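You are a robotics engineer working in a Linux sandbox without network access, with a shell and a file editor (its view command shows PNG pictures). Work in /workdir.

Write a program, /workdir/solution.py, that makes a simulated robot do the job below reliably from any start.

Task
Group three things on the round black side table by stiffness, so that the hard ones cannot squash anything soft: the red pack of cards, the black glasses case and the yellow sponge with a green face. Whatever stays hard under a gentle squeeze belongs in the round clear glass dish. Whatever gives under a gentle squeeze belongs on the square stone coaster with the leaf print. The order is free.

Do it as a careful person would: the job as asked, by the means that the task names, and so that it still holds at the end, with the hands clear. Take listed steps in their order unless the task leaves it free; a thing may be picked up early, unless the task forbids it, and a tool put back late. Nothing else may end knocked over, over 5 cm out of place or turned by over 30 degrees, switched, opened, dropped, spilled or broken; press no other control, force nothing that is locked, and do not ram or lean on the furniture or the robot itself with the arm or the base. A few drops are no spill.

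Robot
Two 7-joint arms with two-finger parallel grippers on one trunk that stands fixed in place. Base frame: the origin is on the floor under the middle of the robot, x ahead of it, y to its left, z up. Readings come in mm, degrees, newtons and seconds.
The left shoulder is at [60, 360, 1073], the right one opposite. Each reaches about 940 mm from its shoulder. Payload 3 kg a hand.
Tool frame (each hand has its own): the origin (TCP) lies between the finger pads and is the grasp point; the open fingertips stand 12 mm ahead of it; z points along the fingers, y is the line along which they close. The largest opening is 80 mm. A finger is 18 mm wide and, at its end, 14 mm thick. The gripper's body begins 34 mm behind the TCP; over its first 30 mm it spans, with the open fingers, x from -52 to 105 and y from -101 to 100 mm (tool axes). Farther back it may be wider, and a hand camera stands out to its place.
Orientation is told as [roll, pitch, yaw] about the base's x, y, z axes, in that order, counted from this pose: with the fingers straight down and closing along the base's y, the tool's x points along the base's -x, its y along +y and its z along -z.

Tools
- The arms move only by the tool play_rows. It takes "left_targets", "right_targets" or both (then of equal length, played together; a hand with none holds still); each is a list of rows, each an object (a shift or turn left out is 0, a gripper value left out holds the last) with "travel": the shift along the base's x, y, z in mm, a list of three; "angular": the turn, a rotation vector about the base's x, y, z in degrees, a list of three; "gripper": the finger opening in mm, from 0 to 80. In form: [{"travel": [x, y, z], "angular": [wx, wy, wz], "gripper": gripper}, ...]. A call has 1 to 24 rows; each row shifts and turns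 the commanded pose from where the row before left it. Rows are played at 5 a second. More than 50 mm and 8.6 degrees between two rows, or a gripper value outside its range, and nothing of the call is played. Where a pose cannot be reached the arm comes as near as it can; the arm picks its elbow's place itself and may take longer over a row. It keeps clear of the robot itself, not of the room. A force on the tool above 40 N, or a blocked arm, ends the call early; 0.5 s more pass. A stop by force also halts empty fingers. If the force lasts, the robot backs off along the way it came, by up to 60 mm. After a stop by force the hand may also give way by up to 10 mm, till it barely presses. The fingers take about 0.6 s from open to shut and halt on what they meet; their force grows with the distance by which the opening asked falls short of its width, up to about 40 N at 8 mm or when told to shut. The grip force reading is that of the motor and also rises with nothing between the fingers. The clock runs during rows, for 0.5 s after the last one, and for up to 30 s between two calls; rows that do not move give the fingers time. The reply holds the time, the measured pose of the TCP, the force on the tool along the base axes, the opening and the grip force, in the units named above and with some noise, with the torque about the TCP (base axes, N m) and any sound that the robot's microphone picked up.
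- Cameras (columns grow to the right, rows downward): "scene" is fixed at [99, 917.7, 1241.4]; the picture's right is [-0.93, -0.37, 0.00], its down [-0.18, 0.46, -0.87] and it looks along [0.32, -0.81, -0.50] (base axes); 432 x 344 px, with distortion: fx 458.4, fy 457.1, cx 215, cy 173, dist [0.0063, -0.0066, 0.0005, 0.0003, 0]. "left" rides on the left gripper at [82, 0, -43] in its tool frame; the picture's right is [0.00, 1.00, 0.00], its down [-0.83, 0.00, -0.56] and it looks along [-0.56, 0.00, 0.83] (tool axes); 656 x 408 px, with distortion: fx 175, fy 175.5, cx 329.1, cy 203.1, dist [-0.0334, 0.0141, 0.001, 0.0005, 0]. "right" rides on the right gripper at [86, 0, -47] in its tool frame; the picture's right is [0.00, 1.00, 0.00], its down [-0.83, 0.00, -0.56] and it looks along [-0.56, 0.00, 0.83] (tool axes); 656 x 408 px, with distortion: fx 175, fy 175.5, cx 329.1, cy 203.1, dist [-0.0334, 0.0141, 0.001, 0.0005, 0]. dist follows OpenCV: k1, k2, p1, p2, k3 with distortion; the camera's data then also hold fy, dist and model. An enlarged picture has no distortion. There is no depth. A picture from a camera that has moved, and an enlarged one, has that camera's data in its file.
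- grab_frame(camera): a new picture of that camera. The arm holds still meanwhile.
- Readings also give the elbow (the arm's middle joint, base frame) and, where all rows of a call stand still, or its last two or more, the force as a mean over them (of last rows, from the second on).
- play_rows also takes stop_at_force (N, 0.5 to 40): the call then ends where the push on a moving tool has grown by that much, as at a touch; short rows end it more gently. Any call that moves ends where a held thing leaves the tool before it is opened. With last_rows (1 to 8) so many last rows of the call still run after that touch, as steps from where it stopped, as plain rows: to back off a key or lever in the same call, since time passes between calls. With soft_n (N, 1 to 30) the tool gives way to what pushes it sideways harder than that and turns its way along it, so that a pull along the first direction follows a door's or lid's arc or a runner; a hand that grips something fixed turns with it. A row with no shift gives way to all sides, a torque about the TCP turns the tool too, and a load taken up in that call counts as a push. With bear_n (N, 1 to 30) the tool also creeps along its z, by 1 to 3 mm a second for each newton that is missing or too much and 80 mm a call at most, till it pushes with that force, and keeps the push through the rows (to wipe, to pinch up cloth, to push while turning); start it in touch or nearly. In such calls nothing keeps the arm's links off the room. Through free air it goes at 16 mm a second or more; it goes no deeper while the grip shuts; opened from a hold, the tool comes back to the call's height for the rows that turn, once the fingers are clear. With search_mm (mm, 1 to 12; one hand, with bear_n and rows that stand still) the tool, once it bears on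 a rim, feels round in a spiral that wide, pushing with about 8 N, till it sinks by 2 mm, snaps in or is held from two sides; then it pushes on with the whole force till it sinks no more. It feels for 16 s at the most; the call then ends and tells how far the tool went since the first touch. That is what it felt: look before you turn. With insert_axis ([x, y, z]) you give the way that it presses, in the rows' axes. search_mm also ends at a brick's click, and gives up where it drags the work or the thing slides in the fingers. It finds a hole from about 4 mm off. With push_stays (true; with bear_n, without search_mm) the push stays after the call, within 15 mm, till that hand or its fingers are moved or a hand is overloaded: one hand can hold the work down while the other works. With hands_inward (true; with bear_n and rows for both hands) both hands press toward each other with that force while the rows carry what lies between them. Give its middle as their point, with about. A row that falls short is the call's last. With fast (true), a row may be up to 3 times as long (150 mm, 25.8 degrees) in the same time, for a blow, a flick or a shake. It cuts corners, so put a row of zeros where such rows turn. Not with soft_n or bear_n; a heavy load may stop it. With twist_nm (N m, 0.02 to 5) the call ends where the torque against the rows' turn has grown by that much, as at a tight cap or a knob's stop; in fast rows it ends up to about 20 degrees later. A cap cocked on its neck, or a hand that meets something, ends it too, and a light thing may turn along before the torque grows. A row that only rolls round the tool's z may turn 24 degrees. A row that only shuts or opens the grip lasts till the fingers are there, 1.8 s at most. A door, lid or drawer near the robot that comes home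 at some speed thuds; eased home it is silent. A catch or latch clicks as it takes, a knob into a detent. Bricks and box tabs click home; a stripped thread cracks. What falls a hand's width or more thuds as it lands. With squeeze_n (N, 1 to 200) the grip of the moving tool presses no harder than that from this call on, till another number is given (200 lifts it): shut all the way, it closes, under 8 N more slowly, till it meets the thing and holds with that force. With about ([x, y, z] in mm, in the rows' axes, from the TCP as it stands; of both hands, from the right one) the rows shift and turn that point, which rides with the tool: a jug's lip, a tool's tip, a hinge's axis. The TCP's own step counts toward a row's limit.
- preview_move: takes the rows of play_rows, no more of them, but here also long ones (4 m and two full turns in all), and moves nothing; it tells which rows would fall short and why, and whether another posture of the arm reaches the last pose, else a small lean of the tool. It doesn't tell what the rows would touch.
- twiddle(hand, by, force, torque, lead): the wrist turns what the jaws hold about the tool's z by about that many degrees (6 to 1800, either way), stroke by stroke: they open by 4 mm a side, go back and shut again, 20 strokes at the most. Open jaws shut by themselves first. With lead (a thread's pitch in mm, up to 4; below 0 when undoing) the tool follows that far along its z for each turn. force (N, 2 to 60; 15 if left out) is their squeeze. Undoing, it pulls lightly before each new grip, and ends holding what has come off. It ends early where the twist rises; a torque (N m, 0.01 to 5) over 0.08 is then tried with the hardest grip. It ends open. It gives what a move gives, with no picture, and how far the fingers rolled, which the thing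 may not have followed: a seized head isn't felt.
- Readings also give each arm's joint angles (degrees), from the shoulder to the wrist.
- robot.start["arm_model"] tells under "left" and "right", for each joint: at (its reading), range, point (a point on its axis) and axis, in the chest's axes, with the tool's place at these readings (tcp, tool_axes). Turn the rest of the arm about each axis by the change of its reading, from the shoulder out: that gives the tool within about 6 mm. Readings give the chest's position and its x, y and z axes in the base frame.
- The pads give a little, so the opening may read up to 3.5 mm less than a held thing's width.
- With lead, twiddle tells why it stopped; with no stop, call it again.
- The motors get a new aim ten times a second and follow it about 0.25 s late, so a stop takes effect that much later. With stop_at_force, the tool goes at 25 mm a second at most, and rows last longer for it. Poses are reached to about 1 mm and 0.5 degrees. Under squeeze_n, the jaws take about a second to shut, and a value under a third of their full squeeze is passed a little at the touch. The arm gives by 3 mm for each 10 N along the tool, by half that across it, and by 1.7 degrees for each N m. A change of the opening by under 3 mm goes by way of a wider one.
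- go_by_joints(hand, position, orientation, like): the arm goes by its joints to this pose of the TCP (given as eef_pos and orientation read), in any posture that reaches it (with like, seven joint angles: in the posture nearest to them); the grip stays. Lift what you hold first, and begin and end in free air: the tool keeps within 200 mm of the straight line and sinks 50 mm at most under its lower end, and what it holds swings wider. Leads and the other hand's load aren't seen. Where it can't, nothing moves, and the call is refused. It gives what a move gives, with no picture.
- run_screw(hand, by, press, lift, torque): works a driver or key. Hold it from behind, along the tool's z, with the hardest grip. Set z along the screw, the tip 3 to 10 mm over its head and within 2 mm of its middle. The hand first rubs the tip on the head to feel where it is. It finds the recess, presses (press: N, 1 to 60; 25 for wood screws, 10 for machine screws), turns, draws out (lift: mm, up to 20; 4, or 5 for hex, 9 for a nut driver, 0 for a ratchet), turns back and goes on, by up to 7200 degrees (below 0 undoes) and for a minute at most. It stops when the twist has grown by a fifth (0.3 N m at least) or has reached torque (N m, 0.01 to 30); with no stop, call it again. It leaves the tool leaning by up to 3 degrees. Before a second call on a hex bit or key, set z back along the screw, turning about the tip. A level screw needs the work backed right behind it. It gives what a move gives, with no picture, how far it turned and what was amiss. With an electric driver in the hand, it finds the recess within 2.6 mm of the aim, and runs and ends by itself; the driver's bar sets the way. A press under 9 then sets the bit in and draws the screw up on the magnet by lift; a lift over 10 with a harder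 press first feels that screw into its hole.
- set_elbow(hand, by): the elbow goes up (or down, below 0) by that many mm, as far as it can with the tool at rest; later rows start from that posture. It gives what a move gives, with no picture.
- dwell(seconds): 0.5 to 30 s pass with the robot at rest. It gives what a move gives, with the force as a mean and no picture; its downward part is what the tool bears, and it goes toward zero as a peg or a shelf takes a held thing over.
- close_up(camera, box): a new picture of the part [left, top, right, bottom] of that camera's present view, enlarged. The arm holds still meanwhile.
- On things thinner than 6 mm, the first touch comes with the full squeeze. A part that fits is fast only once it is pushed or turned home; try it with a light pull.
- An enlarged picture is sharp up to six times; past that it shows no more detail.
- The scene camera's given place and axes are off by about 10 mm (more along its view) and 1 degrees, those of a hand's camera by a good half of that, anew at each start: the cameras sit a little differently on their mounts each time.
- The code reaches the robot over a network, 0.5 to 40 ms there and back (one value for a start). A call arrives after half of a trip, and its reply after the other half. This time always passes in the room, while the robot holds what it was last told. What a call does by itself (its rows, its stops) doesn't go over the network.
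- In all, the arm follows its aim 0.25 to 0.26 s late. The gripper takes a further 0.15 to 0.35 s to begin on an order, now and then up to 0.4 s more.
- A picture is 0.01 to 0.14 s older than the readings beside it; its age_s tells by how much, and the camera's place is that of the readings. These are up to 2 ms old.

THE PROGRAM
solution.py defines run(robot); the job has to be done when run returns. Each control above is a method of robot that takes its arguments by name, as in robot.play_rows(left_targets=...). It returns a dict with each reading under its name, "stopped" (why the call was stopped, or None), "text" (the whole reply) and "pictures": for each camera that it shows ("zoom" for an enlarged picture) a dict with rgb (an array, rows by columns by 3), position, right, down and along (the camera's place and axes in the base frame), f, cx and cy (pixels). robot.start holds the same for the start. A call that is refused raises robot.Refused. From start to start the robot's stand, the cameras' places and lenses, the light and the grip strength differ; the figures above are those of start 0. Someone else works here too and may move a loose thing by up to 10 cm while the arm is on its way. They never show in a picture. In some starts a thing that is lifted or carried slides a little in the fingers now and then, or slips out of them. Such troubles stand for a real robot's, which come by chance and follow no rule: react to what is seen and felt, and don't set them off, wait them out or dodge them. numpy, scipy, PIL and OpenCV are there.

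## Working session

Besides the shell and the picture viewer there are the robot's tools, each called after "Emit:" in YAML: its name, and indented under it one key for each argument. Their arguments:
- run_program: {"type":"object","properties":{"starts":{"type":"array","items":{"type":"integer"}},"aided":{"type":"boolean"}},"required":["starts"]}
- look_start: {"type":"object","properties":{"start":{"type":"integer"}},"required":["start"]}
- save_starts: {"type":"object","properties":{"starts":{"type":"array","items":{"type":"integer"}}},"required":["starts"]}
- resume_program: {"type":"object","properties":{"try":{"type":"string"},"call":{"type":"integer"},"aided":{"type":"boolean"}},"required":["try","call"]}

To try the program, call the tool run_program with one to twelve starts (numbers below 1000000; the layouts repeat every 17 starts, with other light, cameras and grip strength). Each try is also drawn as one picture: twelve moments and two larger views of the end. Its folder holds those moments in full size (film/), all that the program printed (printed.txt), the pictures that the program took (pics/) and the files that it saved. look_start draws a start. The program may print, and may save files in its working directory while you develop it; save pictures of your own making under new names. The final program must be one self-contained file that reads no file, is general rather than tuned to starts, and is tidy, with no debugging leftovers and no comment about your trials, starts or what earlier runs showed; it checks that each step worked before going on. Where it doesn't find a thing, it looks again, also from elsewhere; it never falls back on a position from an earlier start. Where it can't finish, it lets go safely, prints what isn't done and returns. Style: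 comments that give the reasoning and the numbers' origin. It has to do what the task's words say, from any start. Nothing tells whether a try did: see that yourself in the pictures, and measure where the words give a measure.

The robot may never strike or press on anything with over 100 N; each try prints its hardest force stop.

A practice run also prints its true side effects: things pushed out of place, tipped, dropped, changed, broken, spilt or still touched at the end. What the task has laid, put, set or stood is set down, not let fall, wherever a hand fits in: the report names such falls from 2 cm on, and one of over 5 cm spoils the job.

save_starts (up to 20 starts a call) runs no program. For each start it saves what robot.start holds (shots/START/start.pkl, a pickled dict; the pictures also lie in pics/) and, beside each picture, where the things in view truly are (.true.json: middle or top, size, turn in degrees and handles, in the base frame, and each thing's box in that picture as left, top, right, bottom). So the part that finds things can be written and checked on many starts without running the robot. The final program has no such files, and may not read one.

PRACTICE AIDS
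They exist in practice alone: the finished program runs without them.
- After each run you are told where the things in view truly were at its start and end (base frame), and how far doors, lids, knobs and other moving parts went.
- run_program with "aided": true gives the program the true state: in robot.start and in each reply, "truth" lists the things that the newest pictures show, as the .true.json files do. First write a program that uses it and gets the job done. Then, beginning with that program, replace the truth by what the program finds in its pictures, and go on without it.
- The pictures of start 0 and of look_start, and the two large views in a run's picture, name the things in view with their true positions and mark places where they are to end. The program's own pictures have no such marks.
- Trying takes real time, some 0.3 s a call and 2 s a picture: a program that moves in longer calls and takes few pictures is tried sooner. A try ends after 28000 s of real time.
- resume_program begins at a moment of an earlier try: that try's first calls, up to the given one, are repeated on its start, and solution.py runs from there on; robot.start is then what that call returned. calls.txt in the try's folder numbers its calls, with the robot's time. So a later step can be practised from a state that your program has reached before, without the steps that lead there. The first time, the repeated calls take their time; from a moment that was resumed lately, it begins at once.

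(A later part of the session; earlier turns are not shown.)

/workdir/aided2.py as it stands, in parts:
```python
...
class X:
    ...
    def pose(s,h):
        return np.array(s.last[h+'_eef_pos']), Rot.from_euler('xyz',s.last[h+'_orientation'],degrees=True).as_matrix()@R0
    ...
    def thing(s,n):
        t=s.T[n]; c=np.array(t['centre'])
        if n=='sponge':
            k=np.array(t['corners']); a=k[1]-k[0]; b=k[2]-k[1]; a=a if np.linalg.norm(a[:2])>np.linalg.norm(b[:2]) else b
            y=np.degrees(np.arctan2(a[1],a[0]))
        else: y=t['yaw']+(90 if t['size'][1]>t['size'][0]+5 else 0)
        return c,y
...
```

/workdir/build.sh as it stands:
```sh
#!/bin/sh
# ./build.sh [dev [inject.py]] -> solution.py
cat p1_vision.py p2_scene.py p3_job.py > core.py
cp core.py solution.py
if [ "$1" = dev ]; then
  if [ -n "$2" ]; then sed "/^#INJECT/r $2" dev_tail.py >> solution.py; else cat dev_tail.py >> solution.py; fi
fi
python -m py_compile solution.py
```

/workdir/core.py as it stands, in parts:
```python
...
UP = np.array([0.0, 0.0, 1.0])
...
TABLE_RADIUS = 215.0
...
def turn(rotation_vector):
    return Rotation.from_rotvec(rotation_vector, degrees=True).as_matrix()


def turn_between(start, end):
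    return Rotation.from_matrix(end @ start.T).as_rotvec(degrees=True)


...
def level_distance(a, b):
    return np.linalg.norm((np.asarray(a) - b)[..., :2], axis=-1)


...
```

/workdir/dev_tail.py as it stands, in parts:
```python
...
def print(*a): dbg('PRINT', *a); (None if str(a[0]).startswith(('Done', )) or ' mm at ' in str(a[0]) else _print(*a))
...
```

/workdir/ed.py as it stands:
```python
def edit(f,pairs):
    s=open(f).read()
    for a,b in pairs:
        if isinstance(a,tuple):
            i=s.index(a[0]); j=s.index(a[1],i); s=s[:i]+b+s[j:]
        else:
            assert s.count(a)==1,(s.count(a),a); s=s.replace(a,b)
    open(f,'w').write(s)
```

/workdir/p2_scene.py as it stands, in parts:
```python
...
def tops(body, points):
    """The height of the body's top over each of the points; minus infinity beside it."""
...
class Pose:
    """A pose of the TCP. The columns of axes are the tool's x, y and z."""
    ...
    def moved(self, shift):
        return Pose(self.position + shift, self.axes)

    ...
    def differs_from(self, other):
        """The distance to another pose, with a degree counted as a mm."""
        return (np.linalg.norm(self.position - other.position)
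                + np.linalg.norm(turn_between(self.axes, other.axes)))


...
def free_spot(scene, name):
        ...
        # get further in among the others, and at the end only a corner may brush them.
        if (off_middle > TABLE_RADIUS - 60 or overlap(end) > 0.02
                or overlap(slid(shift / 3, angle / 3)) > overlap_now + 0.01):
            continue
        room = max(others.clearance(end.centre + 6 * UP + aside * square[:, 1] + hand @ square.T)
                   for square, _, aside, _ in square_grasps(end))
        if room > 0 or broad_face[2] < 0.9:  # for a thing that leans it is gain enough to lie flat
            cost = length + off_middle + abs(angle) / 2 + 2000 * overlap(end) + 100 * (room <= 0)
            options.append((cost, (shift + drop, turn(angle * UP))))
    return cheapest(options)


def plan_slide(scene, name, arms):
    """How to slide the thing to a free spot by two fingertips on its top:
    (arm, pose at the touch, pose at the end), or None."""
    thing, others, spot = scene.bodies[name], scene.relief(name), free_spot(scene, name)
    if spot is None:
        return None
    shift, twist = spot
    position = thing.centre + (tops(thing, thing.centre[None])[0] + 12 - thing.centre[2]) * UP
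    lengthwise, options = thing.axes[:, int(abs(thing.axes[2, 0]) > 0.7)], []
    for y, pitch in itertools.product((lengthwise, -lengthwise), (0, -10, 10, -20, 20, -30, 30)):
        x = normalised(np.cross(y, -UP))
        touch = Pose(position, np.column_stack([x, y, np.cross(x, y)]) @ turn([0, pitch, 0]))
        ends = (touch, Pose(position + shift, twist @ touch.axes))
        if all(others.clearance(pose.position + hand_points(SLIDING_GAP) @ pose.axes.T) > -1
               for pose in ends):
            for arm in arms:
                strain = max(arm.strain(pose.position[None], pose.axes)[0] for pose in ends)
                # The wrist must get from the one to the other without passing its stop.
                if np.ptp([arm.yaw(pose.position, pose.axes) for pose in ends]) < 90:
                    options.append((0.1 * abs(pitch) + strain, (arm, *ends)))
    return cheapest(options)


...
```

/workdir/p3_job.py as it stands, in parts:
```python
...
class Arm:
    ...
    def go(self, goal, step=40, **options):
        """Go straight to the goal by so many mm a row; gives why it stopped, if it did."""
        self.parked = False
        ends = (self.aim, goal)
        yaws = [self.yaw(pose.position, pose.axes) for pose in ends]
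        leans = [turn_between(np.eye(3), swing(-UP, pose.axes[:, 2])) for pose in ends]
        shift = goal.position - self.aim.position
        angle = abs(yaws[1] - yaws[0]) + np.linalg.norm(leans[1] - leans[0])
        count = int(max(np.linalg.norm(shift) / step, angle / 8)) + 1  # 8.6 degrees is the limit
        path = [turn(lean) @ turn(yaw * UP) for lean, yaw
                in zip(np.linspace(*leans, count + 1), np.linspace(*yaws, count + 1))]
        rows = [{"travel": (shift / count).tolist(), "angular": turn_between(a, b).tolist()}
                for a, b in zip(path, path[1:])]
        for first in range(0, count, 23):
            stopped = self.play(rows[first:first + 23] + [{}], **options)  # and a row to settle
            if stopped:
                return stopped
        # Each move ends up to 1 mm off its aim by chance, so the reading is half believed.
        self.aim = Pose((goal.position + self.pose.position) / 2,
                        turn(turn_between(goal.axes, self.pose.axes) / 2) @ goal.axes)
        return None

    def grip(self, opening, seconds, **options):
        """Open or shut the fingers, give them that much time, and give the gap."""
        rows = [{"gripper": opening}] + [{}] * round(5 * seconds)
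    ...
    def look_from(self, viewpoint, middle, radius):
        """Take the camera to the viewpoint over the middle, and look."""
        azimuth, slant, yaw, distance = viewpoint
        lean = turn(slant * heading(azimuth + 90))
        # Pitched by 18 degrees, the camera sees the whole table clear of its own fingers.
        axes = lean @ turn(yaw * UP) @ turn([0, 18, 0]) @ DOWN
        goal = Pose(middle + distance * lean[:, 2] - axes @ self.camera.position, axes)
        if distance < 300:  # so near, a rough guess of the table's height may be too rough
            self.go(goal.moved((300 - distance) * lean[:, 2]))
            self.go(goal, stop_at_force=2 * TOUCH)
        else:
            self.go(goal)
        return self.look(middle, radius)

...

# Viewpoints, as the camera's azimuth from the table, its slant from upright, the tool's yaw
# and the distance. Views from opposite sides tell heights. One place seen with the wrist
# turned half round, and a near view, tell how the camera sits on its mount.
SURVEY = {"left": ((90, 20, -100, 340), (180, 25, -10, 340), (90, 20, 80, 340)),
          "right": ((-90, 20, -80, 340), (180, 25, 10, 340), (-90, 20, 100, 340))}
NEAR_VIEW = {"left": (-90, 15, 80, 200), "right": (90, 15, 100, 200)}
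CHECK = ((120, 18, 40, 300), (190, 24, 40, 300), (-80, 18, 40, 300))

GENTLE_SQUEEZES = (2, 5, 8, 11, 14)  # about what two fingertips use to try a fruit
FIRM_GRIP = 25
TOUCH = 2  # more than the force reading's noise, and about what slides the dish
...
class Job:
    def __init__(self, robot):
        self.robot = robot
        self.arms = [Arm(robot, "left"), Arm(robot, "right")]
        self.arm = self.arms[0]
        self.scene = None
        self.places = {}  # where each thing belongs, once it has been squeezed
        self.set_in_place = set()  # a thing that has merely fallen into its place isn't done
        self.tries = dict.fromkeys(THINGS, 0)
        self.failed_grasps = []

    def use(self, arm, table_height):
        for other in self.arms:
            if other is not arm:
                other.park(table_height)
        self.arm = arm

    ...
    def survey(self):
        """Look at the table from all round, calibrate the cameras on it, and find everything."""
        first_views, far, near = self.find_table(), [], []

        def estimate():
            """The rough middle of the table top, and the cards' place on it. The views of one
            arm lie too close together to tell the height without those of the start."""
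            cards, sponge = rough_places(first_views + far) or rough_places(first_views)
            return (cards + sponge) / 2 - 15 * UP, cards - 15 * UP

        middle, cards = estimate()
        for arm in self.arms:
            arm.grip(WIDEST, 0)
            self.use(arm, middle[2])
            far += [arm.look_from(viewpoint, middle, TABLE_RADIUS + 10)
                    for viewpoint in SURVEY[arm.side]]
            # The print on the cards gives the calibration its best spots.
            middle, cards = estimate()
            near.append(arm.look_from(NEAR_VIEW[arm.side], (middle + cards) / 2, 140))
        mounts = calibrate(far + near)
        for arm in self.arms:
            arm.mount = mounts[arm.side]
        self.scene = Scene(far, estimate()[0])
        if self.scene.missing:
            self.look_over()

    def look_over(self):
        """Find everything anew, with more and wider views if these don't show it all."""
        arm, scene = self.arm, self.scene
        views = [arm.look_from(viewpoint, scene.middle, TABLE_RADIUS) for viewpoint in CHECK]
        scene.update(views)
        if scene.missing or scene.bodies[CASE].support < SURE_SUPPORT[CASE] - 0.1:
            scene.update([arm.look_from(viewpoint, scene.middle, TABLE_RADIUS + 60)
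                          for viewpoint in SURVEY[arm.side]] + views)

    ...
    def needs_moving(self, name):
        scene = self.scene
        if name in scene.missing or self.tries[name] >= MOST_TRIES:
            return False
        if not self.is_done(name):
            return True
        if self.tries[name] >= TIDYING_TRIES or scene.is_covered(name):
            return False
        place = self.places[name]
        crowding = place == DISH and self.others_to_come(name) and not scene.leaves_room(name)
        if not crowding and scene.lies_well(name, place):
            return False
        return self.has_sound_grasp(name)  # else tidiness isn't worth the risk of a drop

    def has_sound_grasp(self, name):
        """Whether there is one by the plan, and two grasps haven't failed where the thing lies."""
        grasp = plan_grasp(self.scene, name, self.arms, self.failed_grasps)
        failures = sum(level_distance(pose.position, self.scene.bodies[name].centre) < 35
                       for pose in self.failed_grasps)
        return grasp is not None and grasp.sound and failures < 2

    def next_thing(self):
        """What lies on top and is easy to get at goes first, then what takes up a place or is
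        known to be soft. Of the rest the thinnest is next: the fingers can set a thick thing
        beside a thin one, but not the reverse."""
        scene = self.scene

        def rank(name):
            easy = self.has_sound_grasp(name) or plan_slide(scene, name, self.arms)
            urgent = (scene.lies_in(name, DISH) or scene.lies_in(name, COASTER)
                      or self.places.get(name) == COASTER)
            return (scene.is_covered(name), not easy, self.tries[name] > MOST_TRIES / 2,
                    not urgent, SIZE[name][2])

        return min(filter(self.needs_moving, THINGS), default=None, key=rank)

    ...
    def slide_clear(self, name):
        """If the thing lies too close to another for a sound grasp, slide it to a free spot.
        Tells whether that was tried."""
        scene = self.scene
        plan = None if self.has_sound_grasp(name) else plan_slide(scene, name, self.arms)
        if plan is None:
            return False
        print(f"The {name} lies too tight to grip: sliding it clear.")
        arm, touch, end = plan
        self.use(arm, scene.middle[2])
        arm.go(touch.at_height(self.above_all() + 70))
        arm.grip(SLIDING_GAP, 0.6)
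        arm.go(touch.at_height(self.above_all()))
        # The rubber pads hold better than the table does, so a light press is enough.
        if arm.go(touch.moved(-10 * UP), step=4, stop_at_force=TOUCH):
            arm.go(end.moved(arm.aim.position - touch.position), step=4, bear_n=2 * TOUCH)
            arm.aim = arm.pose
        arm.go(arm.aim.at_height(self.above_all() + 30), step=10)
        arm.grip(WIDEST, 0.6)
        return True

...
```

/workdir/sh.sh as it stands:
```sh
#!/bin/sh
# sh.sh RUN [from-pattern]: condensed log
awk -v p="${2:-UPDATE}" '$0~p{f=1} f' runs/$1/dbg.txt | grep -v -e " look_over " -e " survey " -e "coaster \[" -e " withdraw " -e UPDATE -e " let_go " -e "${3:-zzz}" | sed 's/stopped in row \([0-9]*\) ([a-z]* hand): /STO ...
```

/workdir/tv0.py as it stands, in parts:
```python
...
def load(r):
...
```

```bash
cd /workdir && export OMP_NUM_THREADS=1 && python - <<'E'
from ed import edit
edit('p2_scene.py',[
('options.append((cost, (shift + drop, turn(angle * UP))))','options.append((cost, (shift, turn(angle * UP))))'),
('''    position = thing.centre + (tops(thing, thing.centre[None])[0] + 12 - thing.centre[2]) * UP
''','''    position = thing.centre + (tops(thing, thing.centre[None])[0] + 12 - thing.centre[2]) * UP
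    if abs(thing.axes[2, 2]) < 0.85:  # the pads would skid down so steep a face: take its top edge
        skin = thing.skin()
        position = skin[skin[:, 2] > skin[:, 2].max() - 4].mean(0) + 14 * UP
'''),
])
edit('p3_job.py',[
('''        self.failed_grasps = []
''','''        self.failed_grasps = []
        self.slid_from = []
'''),
('''    def next_thing(self):''','''    def slide_for(self, name):
        """The plan to slide the thing clear, unless two slides have left it where it lies."""
        centre = self.scene.bodies[name].centre
        if sum(level_distance(spot, centre) < 12 for spot in self.slid_from) >= 2:
            return None
        return plan_slide(self.scene, name, self.arms)

    def next_thing(self):'''),
('easy = self.has_sound_grasp(name) or plan_slide(scene, name, self.arms)','easy = self.has_sound_grasp(name) or self.slide_for(name)'),
('plan = None if self.has_sound_grasp(name) else plan_slide(scene, name, self.arms)','plan = None if self.has_sound_grasp(name) else self.slide_for(name)'),
('''        arm, touch, end = plan
''','''        self.slid_from.append(scene.bodies[name].centre)
        arm, touch, end = plan
'''),
])
import pickle
st,log=pickle.load(open('runs/021_start55/log.pkl','rb'))
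o=log[51][3]; print([l for l in o['text'].split('\n') if 'reach' in l or 'right_joint' in l or 'right_elbow' in l]); print(log[50][3]['right_joint angles'])
print([(j['range']) for j in st['arm_model']['right']['joints']] if 'arm_model' in st and 'joints' in st['arm_model']['right'] else st.get('arm_model',{}).get('right'))
import glob,collections
c=collections.Counter()
for f in sorted(glob.glob('runs/01[0567]_*/log.pkl')):
    st,log=pickle.load(open(f,'rb'))
    for i,(n,t,k,o) in enumerate(log):
        for l in o['text'].split('\n'):
            if 'out of reach' in l: print(f[5:16],i+1,t,l[:5],l[-75:])
E
./build.sh dev
```

```text
['right_joint angles: [31.4, 50.7, 2.5, 118.8, -9.9, 9.2, 26.1]', 'right_elbow: [310.6, -200.0, 1209.7]']
[31.5, 36.6, 2.5, 127.2, -9.9, 14.0, 26.9]
{'at': [32.78, 19.49, -7.67, 131.66, 5.25, 29.1, 20.95], 'range': [[-164.0, 164.0], [-99.0, 99.0], [-164.0, 164.0], [6.0, 174.0], [-164.0, 164.0], [-33.0, 179.0], [-209.0, 119.0]], 'point': [[60.0, -360.0, 0.0], [60.0, -360.0, 0.0], [148.6, -302.9, 297.9], [219.4, -270.4, 270.6], [458.2, -170.9, -24.9], [458.2, -170.9, -24.9], [540.4, -139.4, -131.9]], 'axis': [[0.0, 0.0, 1.0], [-0.5414, 0.8408, 0.0], [0.2805, 0.1807, 0.9427], [-0.4309, 0.9013, -0.0445], [0.4543, 0.174, -0.8737], [-0.3577, 0.9338, 0.0], [0.0002, 0.0001, -1.0]], 'slides': [False, False, False, False, False, False, False], 'tcp': [540.4, -139.4, -231.9], 'tool_axes': [[-1.0, -0.0002, -0.0002], [-0.0002, 1.0, 0.0001], [0.0002, 0.0001, -1.0]]}
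010_start21 65 look_over right  (row 7: the arm would meet the other arm; short by 7.0 mm and 3.0 degrees)
010_start27 65 look_over right  can: row 7 (row 7: the arm is stretched; short by 12.0 mm and 4.0 degrees)
010_start29 65 look_over right  can: row 7 (row 7: the arm is stretched; short by 13.0 mm and 4.0 degrees)
010_start29 114 look_over right  can: row 9 (row 9: the arm is stretched; short by 11.0 mm and 3.0 degrees)
010_start29 196 look_over right can: row 11 (row 11: the arm is stretched; short by 3.0 mm and 1.0 degrees)
010_start30 66 look_over right  can: row 7 (row 7: the arm is stretched; short by 16.0 mm and 5.0 degrees)
010_start31 65 look_over right  can: row 7 (row 7: the arm is stretched; short by 11.0 mm and 4.0 degrees)
010_start32 65 look_over right  can: row 4 (row 4: the arm is stretched; short by 14.0 mm and 3.0 degrees)
010_start33 65 look_over right can: row 10 (row 10: the arm is stretched; short by 9.0 mm and 4.0 degrees)
010_start35 65 look_over right  (row 9: the arm would meet the other arm; short by 5.0 mm and 3.0 degrees)
010_start36 65 look_over right  can: row 5 (row 5: the arm is stretched; short by 11.0 mm and 3.0 degrees)
010_start38 65 look_over right  (row 6: the arm would meet the other arm; short by 7.0 mm and 2.0 degrees)
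015_start29 19 survey right m can: row 7 (row 7: the arm is stretched; short by 9.0 mm and 1.0 degrees)
016_start29 57 look_over right  can: row 6 (row 6: the arm is stretched; short by 17.0 mm and 2.0 degrees)
016_start29 80 look_over right  can: row 7 (row 7: the arm is stretched; short by 18.0 mm and 2.0 degrees)
016_start29 105 look_over right  can: row 7 (row 7: the arm is stretched; short by 13.0 mm and 5.0 degrees)
016_start41 129 look_over right an: row 10 (row 10: the arm is stretched; short by 11.0 mm and 6.0 degrees)
016_start42 84 look_over right  can: row 7 (row 7: the arm is stretched; short by 14.0 mm and 5.0 degrees)
016_start43 89 look_over right (row 6: the arm would meet the other arm; short by 23.0 mm and 4.0 degrees)
016_start43 112 look_over right  can: row 6 (row 6: the arm is stretched; short by 23.0 mm and 3.0 degrees)
016_start43 132 look_over right  can: row 6 (row 6: the arm is stretched; short by 26.0 mm and 4.0 degrees)
016_start43 154 look_over right  can: row 5 (row 5: the arm is stretched; short by 29.0 mm and 4.0 degrees)
016_start43 171 look_over right  can: row 8 (row 8: the arm is stretched; short by 20.0 mm and 5.0 degrees)
016_start43 188 look_over right  can: row 9 (row 9: the arm is stretched; short by 17.0 mm and 5.0 degrees)
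016_start43 205 look_over right  can: row 8 (row 8: the arm is stretched; short by 22.0 mm and 5.0 degrees)
016_start43 227 look_over right an: row 10 (row 10: the arm is stretched; short by 17.0 mm and 5.0 degrees)
016_start43 244 look_over right  can: row 7 (row 7: the arm is stretched; short by 27.0 mm and 6.0 degrees)
016_start43 265 look_over right  can: row 9 (row 9: the arm is stretched; short by 17.0 mm and 4.0 degrees)
016_start43 291 look_over right (row 10: the arm would meet the other arm; short by 9.0 mm and 3.0 degrees)
016_start43 315 look_over right  can: row 6 (row 6: the arm is stretched; short by 20.0 mm and 3.0 degrees)
016_start44 19 survey right m can: row 5 (row 5: the arm is stretched; short by 6.0 mm and 1.0 degrees)
016_start44 83 look_over right  can: row 7 (row 7: the arm is stretched; short by 24.0 mm and 3.0 degrees)
016_start44 110 look_over right  can: row 7 (row 7: the arm is stretched; short by 11.0 mm and 3.0 degrees)
016_start45 19 survey right m can: row 6 (row 6: the arm is stretched; short by 5.0 mm and 1.0 degrees)
016_start45 84 look_over right (row 5: the arm would meet the other arm; short by 21.0 mm and 5.0 degrees)
016_start46 92 look_over right  can: row 7 (row 7: the arm is stretched; short by 19.0 mm and 2.0 degrees)
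016_start46 107 look_over right  can: row 6 (row 6: the arm is stretched; short by 25.0 mm and 3.0 degrees)
016_start46 122 look_over right  can: row 5 (row 5: the arm is stretched; short by 20.0 mm and 3.0 degrees)
016_start46 149 look_over right m can: row 6 (row 6: the arm is stretched; short by 9.0 mm and 3.0 degrees)
016_start46 201 look_over right  can: row 6 (row 6: the arm is stretched; short by 11.0 mm and 2.0 degrees)
016_start47 65 look_over right (row 6: the arm would meet the other arm; short by 22.0 mm and 3.0 degrees)
016_start47 90 look_over right  (row 5: the arm would meet the other arm; short by 7.0 mm and 3.0 degrees)
016_start48 19 survey right m can: row 5 (row 5: the arm is stretched; short by 4.0 mm and 1.0 degrees)
016_start48 63 look_over right  can: row 6 (row 6: the arm is stretched; short by 17.0 mm and 2.0 degrees)
016_start48 89 look_over right  can: row 6 (row 6: the arm is stretched; short by 11.0 mm and 1.0 degrees)
016_start48 114 look_over right  can: row 6 (row 6: the arm is stretched; short by 14.0 mm and 2.0 degrees)
016_start48 139 look_over right  can: row 6 (row 6: the arm is stretched; short by 12.0 mm and 4.0 degrees)
017_start45 72 look_over right  can: row 5 (row 5: the arm is stretched; short by 20.0 mm and 4.0 degrees)
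017_start45 126 look_over right  (row 5: the arm would meet the other arm; short by 4.0 mm and 4.0 degrees)
017_start45 238 approach pack of cards left  oint 6 at its end (1 is at the shoulder); short by 37.0 mm and 0.0 degrees)
017_start49 71 look_over right  can: row 5 (row 5: the arm is stretched; short by 11.0 mm and 2.0 degrees)
017_start49 96 look_over right  can: row 5 (row 5: the arm is stretched; short by 13.0 mm and 3.0 degrees)
017_start50 72 look_over right  can: row 5 (row 5: the arm is stretched; short by 16.0 mm and 3.0 degrees)
017_start50 100 look_over right can: row 15 (row 15: the arm is stretched; short by 6.0 mm and 3.0 degrees)
017_start50 127 look_over right  can: row 5 (row 5: the arm is stretched; short by 17.0 mm and 2.0 degrees)
017_start50 142 look_over right  can: row 7 (row 7: the arm is stretched; short by 15.0 mm and 2.0 degrees)
017_start50 166 look_over right an: row 13 (row 13: the arm is stretched; short by 15.0 mm and 4.0 degrees)
017_start50 192 look_over right  can: row 4 (row 4: the arm is stretched; short by 14.0 mm and 3.0 degrees)
017_start50 221 look_over right m can: row 6 (row 6: the arm is stretched; short by 9.0 mm and 3.0 degrees)
017_start52 69 look_over right  can: row 7 (row 7: the arm is stretched; short by 15.0 mm and 5.0 degrees)
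017_start53 69 look_over right  can: row 4 (row 4: the arm is stretched; short by 11.0 mm and 2.0 degrees)
017_start53 174 approach glasses case left  oint 6 at its end (1 is at the shoulder); short by 13.0 mm and 0.0 degrees)
017_start55 69 look_over right  can: row 7 (row 7: the arm is stretched; short by 17.0 mm and 6.0 degrees)
017_start56 70 look_over right  can: row 5 (row 5: the arm is stretched; short by 14.0 mm and 4.0 degrees)
```

Emit:
resume_program:
  try: "017_start45"
  call: 66
  aided: true

```text
start 45: the program ran to its end; ended at 487 s after 180 calls; force stops 0; side effects: none; picture: runs/022_start45/film.png
truly, at the start (base frame, mm): sponge middle [508.0, 129.0, 557.0]; stone coaster middle [500.0, -40.0, 540.0], turned -163.0 degrees; pack of cards middle [619.0, -60.0, 544.0], turned -45.0 degrees; glass dish middle [508.0, 129.0, 557.0], turned -160.0 degrees; glasses case middle [682.0, 67.0, 555.0], turned -105.0 degrees
truly, at the end (base frame, mm): sponge middle [500.0, -41.0, 561.0]; stone coaster middle [500.0, -41.0, 540.0], turned -163.0 degrees; pack of cards middle [513.0, 97.0, 556.0], turned -81.0 degrees; glass dish middle [508.0, 129.0, 557.0], turned -160.0 degrees; glasses case middle [503.0, 154.0, 570.0], turned 10.0 degrees
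The pack of cards lies too tight to grip: sliding it clear.
The pack of cards lies too tight to grip: sliding it clear.
The glasses case needs another try: it slipped out of the fingers.
The glasses case lies too tight to grip: sliding it clear.
The glasses case lies too tight to grip: sliding it clear.
```

```bash
cd /workdir && python - <<'E'
import pickle,glob,numpy as np
np.set_printoptions(precision=1,suppress=True)
n0=0
for f in ['runs/021_start55/log.pkl','runs/017_start50/log.pkl','runs/017_start45/log.pkl']:
    st,log=pickle.load(open(f,'rb')); P=[(i,t,k,o) for i,(n,t,k,o) in enumerate(log) if n=='play_rows']
    for j,(i,t,k,o) in enumerate(P):
        if 'out of reach' in o['text'] and j>0:
            h='left' if 'left_targets' in k else 'right'; key=h+'_targets'
            seq=[x for x in P[j:] if key in x[2]][:4]; prev=[x for x in P[:j] if key in x[2]][-1]; p=np.array(prev[3][h+'_eef_pos']); out=[]
            for _,_,kk,oo in seq:
                q=np.array(oo[h+'_eef_pos']); out.append(q-p-sum(np.array(r.get('travel',[0,0,0])) for r in kk[key])); p=q
            print(f[5:16],i+1,*out)
print([l for l in o['text'].split('\n') if 'reach' in l])
E
./sh.sh 021_start55 UPDATE "sponge \[" | grep -v "glass dish\|squeeze" | head -12;  ./sh.sh 022_start45 "too tight" "sponge \[" | grep -v "glass dish\|squeeze\|gap 80\|gap 79" | cut -c1-110| head -70
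```

```text
021_start55 20 [ -0.2 -75.6  29.5] [ -0.4 -11.9 108. ] [ 0.9 -0.3 -1.2] [-0.7  0.4  1.7]
021_start55 21 [ -0.4 -11.9 108. ] [ 0.9 -0.3 -1.2] [-0.7  0.4  1.7] [-0.5 -0.4 -1.1]
021_start55 59 [ -6.6 -25.4  -8.2] [ 0.5 -1.  -0. ] [ 0.4 -0.1 -0.2] [-0.4  0.1  1.7]
021_start55 83 [ -9.2 -26.8  -9.7] [ 0.2  0.4 -1.2] [0.1 0.2 0.1] [ 0.  -0.9 -0.2]
017_start50 72 [  0.1 -14.3  -4. ] [-0.  -1.  -0.2] [ 0.4 -0.1 -0.3] [0.9 0.2 0.7]
017_start50 100 [  2.2 -20.6 -10.1] [0.7 0.2 0.8] [-0.1  0.2 -0.5] [ 0.2 -1.1  0.4]
017_start50 127 [  0.6 -16.8  -5.1] [-0.8  0.3  0.9] [ 0.3 -0.7 -0.7] [-0.   0.2  0.3]
017_start50 142 [ -4.  -14.5  -4. ] [-0.1  0.5 -0.5] [-0.2 -0.6 -0.2] [0.1 0.4 0.2]
017_start50 166 [ -6.5 -13.   -5. ] [ 0.2 -0.3 -1.2] [-0.2 -0.1 -0. ] [0.8 0.9 1. ]
017_start50 192 [ -6.4  -8.  -10.8] [1.5 0.9 0.5] [-0.4 -0.1 -0.7] [ 0.8 -0.6  0.5]
017_start50 221 [-6.8 -3.6 -5. ] [0.7 0.1 0.3] [-1.3  0.5 -1.2] [-1.6 -0.  -0.8]
017_start45 72 [  1.5 -17.2  -5.6] [ 2.1 -0.2  0.7] [-1.4 -0.6 -1.8] [-3.  -0.8  0.9]
017_start45 126 [  2.  -13.5  -7.6] [0.7 0.1 0.4] [-0.   0.   0.9] [-1.7  0.5 -3. ]
017_start45 238 [ 0.5  0.5 35.6] [0.1 0.2 0.1] [0. 0. 0.] [ 1.3  0.4 -0.3]
[]
 cards [481. 149.9 558.1] yaw 49 tilt 9 sup 0.89 ERR [-0. -0.1 2.1] true yaw -41.0 tilt 10
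 case [647.3 71.9 567.8] yaw -122 tilt 5 sup 0.94 ERR [-0.7 -0.1 1.8] true yaw -122.0 tilt 83
 23 approach cards r [ 430.5 -385. 914.6] [-1. -7. 0.] gap 79.6 F [0.3, 0.3, 0.0] 
 24 approach cards l [495.7 137.8 707.7] [ -9. -1. -131.] gap 80.1 F [-0.7, 1.0, -0.3] 
 25 approach cards l [494.7 138.9 637.8] [ -9. -1. -131.] gap 80.1 F [-0.2, -0.6, 1.5] 
 27 approach cards l [495.9 138.8 637.9] [ -9. -1. -131.] gap 80.1 F [0.9, 0.6, 0.8] 
 28 approach cards l [485.1 145.9 568.2] [ -9. -1. -131.] gap 80.1 F [0.7, 0.1, 0.7] 
GRASP [485.8 146.2 567.3] True cards [481.7 149.6 558.1] yaw 49 tilt 9 sup 0.89 ERR [ 0.7 -0.4 2.1] true yaw -41.0 tilt 10
PRINT The cards stays hard: 66 mm at 2 N, 66 mm at 8 N.
 33 transport cards l [485.9 145.4 579.1] [ -9. -1. -131.] gap 65.5 F [0.2, -0.8, -1.4] 
 34 transport cards l [485.5 145.8 652.3] [ -10. -1. -131.] gap 65.5 F [0.9, -0.7, -0.7] 
 35 transport cards l [485.1 151.9 653. ] [ -16. 0. -140.] gap 65.5 F [0.1, -0.3, -1.0] 
PRINT The cards lies too tight to grip: sliding it clear.
 48 slide_clear cards r [567.9 36.5 695.8] [ 0. -0. 133.] gap 31.8 F [0.1, 1.1, -0.2] 
 49 slide_clear cards r [568.8 35.4 624.7] [ 0. -0. 133.] gap 31.8 F [0.0, 0.1, 0.5] 
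 50 slide_clear cards r [568.8 35.8 604.8] [ 0. -0. 133.] gap 35.1 F [0.1, 0.9, 0.7] STOP the force on the too
 51 slide_clear cards r [614.8 -42.1 564.2] [ -0. 0. 133.] gap 32.0 F [0.2, 0.5, 0.3] 
 52 slide_clear cards r [614.8 -42.5 654.3] [ -0. 0. 133.] gap 30.4 F [0.4, 0.7, 0.0] 
 cards [585.1 26.6 549.8] yaw 44 tilt 7 sup 0.69 ERR [ 1.1 0.6 -0.2] true yaw -46.0 tilt 5
 case [682.5 67.7 554.5] yaw 77 tilt 0 sup 0.89 ERR [-0.5 0.7 -0.5] true yaw -103.0 tilt 0
PRINT The cards lies too tight to grip: sliding it clear.
 62 slide_clear cards l [586.9 27.3 677.7] [ -7. 0. -46.] gap 31.1 F [-0.2, 0.6, -0.2] 
 63 slide_clear cards l [584.8 26.9 607.9] [ -7. -0. -46.] gap 31.1 F [-1.5, -0.7, 0.0] 
 64 slide_clear cards l [584.4 26.7 571.5] [ -7. -0. -46.] gap 31.2 F [-1.5, 0.5, 0.3] STOP the force on the t
 65 slide_clear cards l [598.2 -26.7 569.7] [ -7. 0. -66.] gap 33.4 F [-0.9, -0.2, 3.0] 
 66 slide_clear cards l [597.6 -26.3 637.9] [ -7. 0. -66.] gap 29.9 F [-0.8, -0.3, 0.0] 
 cards [595.7 -17.2 543.8] yaw 16 tilt 0 sup 0.70 ERR [ 0.7 1.8 -0.2] true yaw -74.0 tilt 0
 case [682.3 67.3 554.5] yaw 79 tilt 0 sup 0.87 ERR [-0.7 0.3 -0.5] true yaw -100.0 tilt 1
GRASP [600. -16.7 549.8] True cards [600. -16.7 543.8] yaw 16 tilt 0 sup 0.90 ERR [ 5. 2.3 -0.2] true yaw -74.
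PRINT The cards stays hard: 66 mm at 2 N, 66 mm at 8 N.
 84 transport cards r [600.8 -17.1 560.9] [ 0. 0. 16.] gap 65.6 F [0.1, -0.2, -1.6] 
 85 transport cards r [601.3 -16.1 618.7] [-0. 0. 16.] gap 65.6 F [0.4, 0.3, -0.4] 
 86 transport cards r [515.1 93. 619.8] [-16. -0. 10.] gap 65.6 F [0.3, 0.6, -1.6] 
 88 set_down r [514.3 92.2 569.4] [-16. -0. 10.] gap 65.6 F [-0.2, 0.4, -0.6] STOP the force on the tool chang
TOUCH early 3.4 planned [515.1 92.4 566. ]
 cards [513.6 96.8 554.3] yaw 9 tilt 13 sup 0.79 ERR [ 0.6 -0.2 -1.7] true yaw -81.0 tilt 10
 case [682.9 67.6 554.5] yaw 80 tilt 0 sup 0.88 ERR [-0.1 0.6 -0.5] true yaw -100.0 tilt 1
GRASP [676.6 66.3 555.5] True case [682.7 65.2 554.5] yaw 79 tilt 0 sup 0.83 ERR [-0.3 -1.8 -0.5] true yaw -10
PRINT The case stays hard: 72 mm at 2 N, 72 mm at 8 N.
 110 transport case l [676.9 67.2 567.3] [ 0. -0. -101.] gap 69.7 F [0.4, 0.7, -0.7] 
 111 transport case l [676.8 66.2 618.9] [ 0. -0. -101.] gap 69.7 F [0.4, 0.2, -1.0] 
 112 transport case l [586.4 108.5 617.9] [ -1. -2. -43.] gap 34.8 F [-0.7, 0.2, 0.8] STOP the held thing left
PRINT The case needs another try: it slipped out of the fingers.
 cards [513. 97.6 554.3] yaw 9 tilt 13 sup 0.77 ERR [ 0. 0.6 -1.7] true yaw -81.0 tilt 10
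 case [646.6 104.9 561.3] yaw -81 tilt 22 sup 0.86 ERR [-1.4 0.9 0.3] true yaw -81.0 tilt 22
PRINT The case lies too tight to grip: sliding it clear.
 126 slide_clear case l [644.9 103.8 686.3] [1. 0. 9.] gap 29.6 F [-1.0, 0.0, -0.2] 
 127 slide_clear case l [647. 102.4 616.8] [1. 0. 9.] gap 29.6 F [0.8, 0.1, 0.8] 
 128 slide_clear case l [646.4 105.1 597.8] [1. 0. 9.] gap 29.7 F [0.8, 0.3, 1.0] STOP the force on the tool c
 129 slide_clear case l [656.8 66.3 585.8] [1. 0. 9.] gap 29.7 F [0.4, 1.1, 5.1] 
 130 slide_clear case l [657.1 65.5 643.7] [ 1. -0. 9.] gap 29.6 F [0.2, -0.2, 0.0] 
 cards [512.9 97.6 554.3] yaw 9 tilt 13 sup 0.78 ERR [-0.1 0.6 -1.7] true yaw -81.0 tilt 10
 case [642.8 99.7 561.3] yaw -87 tilt 22 sup 0.81 ERR [2.8 1.7 6.3] true yaw -87.0 tilt 15
PRINT The case lies too tight to grip: sliding it clear.
 139 slide_clear case l [643.3 99.6 683.6] [ 1. -0. 3.] gap 29.7 F [-1.2, 0.9, 0.1] 
 140 slide_clear case l [642.2 99.1 614.3] [1. 0. 3.] gap 29.7 F [-0.4, -1.3, 0.0] 
 141 slide_clear case l [642.6 98.4 587.3] [1. 0. 3.] gap 29.7 F [-0.1, 0.6, 0.0] STOP the force on the tool c
 142 slide_clear case l [642.7 28.7 586.6] [1. 0. 3.] gap 29.6 F [0.4, 0.0, 4.3] 
 143 slide_clear case l [642.1 27.8 643.5] [1. 0. 3.] gap 29.7 F [0.1, 0.0, -0.5] 
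 cards [512.9 97.6 554.3] yaw 9 tilt 13 sup 0.80 ERR [-0.1 0.6 -1.7] true yaw -81.0 tilt 10
 case [639.9 31.7 556. ] yaw 93 tilt 12 sup 0.92 ERR [-1.1 0.7 1. ] true yaw -87.0 tilt 15
GRASP [634.5 29.1 556.3] True case [640.8 29.5 556. ] yaw 93 tilt 12 sup 0.93 ERR [-0.2 -1.5 1. ] true yaw -87
 161 transport case l [633.5 29. 570.6] [ 7. -0. -87.] gap 69.4 F [0.6, 0.0, -0.9] 
 162 transport case l [633.4 29.1 619.7] [ 7. -0. -87.] gap 69.4 F [0.7, 0.2, -1.3] 
 163 transport case l [505.8 148.4 621.7] [-4. -0. 10.] gap 69.4 F [-0.2, 0.8, -0.8] 
 165 set_down l [504.5 147.6 579. ] [-4. -0. 10.] gap 69.4 F [0.2, 0.5, 1.0] STOP the force on the tool change
TOUCH early 3.7 planned [505. 146.8 575.3]
 cards [512.8 97.3 554.3] yaw 9 tilt 13 sup 0.80 ERR [-0.2 0.3 -1.7] true yaw -81.0 tilt 10
 case [503.7 155.4 569.9] yaw -170 tilt 15 sup 0.93 ERR [ 0.7 1.4 -0.1] true yaw 10.0 tilt 11
PRINT Done: the sponge rests in its place, the stone coaster.
```

```bash
cd /workdir && export OMP_NUM_THREADS=1 && python - <<'E'
from ed import edit
edit('p3_job.py',[
('''        # Each move ends up to 1 mm off its aim by chance, so the reading is half believed.
        self.aim = Pose((goal.position + self.pose.position) / 2,
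                        turn(turn_between(goal.axes, self.pose.axes) / 2) @ goal.axes)
        return None
''','''        # Each move ends up to 1 mm off its aim by chance, so the reading is half believed.
        # A move that fell short leaves the aim where the tool is.
        belief = 0.5 if self.pose.differs_from(goal) < 4 else 1.0
        self.aim = Pose(goal.position + belief * (self.pose.position - goal.position),
                        turn(belief * turn_between(goal.axes, self.pose.axes)) @ goal.axes)
        return None
'''),
('''            arm.go(end.moved(arm.aim.position - touch.position), step=4, bear_n=2 * TOUCH)
            arm.aim = arm.pose
''','''            arm.go(end.moved(arm.aim.position - touch.position), step=4, bear_n=2.5 * TOUCH)
'''),
('''        azimuth, slant, yaw, distance = viewpoint
''','''        azimuth, slant, yaw, distance = np.multiply(viewpoint, (self.sign, 1, self.sign, 1))
'''),
(('# Viewpoints, as the camera','GENTLE_SQUEEZES = '),'''# Viewpoints, as the camera's azimuth from the table, its slant from upright, the tool's yaw
# and the distance; the right arm mirrors them. Views from opposite sides tell heights. One place
# seen with the wrist turned half round, and a near view, tell how the camera sits on its mount.
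SURVEY = ((90, 20, -100, 340), (180, 25, -10, 340), (90, 20, 80, 340))
NEAR_VIEW = (-90, 15, 80, 200)
CHECK = ((120, 18, 40, 300), (190, 24, 40, 300), (-80, 18, 40, 300))

'''),
])
E
python - <<'E'
import pickle
st,log=pickle.load(open('/workdir/runs/021_start55/log.pkl','rb'))
for i in (17,18,19,20):
    n,t,k,o=log[i]; print(i+1,n,o.get('right_eef_pos'),o.get('right_orientation'),o.get('right_joint angles'),[l[-120:] for l in o['text'].split('\n') if 'reach' in l])
E
grep -n "SURVEY\|NEAR_VIEW" p3_job.py
```

```text
18 play_rows [476.2, 35.0, 829.3] [-3.5, -1.7, 99.6] [17.1, 28.4, 25.0, 123.8, -25.4, 28.5, -38.2] []
19 close_up None None None []
20 play_rows [476.5, 151.5, 787.4] [0.6, 19.1, 100.1] [39.7, 50.8, 18.1, 85.0, -30.8, 63.8, -28.6] ['ach, approached as far as the arm can: row 4 (row 4: the arm would meet the other arm; short by 13.0 mm and 2.0 degrees)']
21 play_rows [476.4, 151.4, 784.1] [0.2, 19.5, 100.0] [40.1, 51.2, 17.8, 84.8, -31.2, 63.8, -28.2] ['ach, approached as far as the arm can: row 1 (row 1: the arm would meet the other arm; short by 34.0 mm and 2.0 degrees)']
132:SURVEY = ((90, 20, -100, 340), (180, 25, -10, 340), (90, 20, 80, 340))
133:NEAR_VIEW = (-90, 15, 80, 200)
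193:                    for viewpoint in SURVEY[arm.side]]
196:            near.append(arm.look_from(NEAR_VIEW[arm.side], (middle + cards) / 2, 140))
211:                          for viewpoint in SURVEY[arm.side]] + views)
```

```bash
cd /workdir && export OMP_NUM_THREADS=1 && python - <<'E'
from ed import edit
edit('p3_job.py',[
('NEAR_VIEW = (-90, 15, 80, 200)','NEAR_VIEW = (-90, 15, 70, 200)'),
('''            far += [arm.look_from(viewpoint, middle, TABLE_RADIUS + 10)
                    for viewpoint in SURVEY[arm.side]]
''','''            far += [arm.look_from(viewpoint, middle, TABLE_RADIUS + 10) for viewpoint in SURVEY]
'''),
('NEAR_VIEW[arm.side]','NEAR_VIEW'),
('for viewpoint in SURVEY[arm.side]] + views)','for viewpoint in SURVEY] + views)'),
('''        arm, scene = self.arm, self.scene
        views = [arm.look_from(viewpoint, scene.middle, TABLE_RADIUS)''','''        scene = self.scene
        arm = min(self.arms, key=lambda arm: level_distance(arm.shoulder, scene.middle))
        self.use(arm, scene.middle[2])
        views = [arm.look_from(viewpoint, scene.middle, TABLE_RADIUS)'''),
])
E
./build.sh dev inject.py
```

```text
(no output)
```

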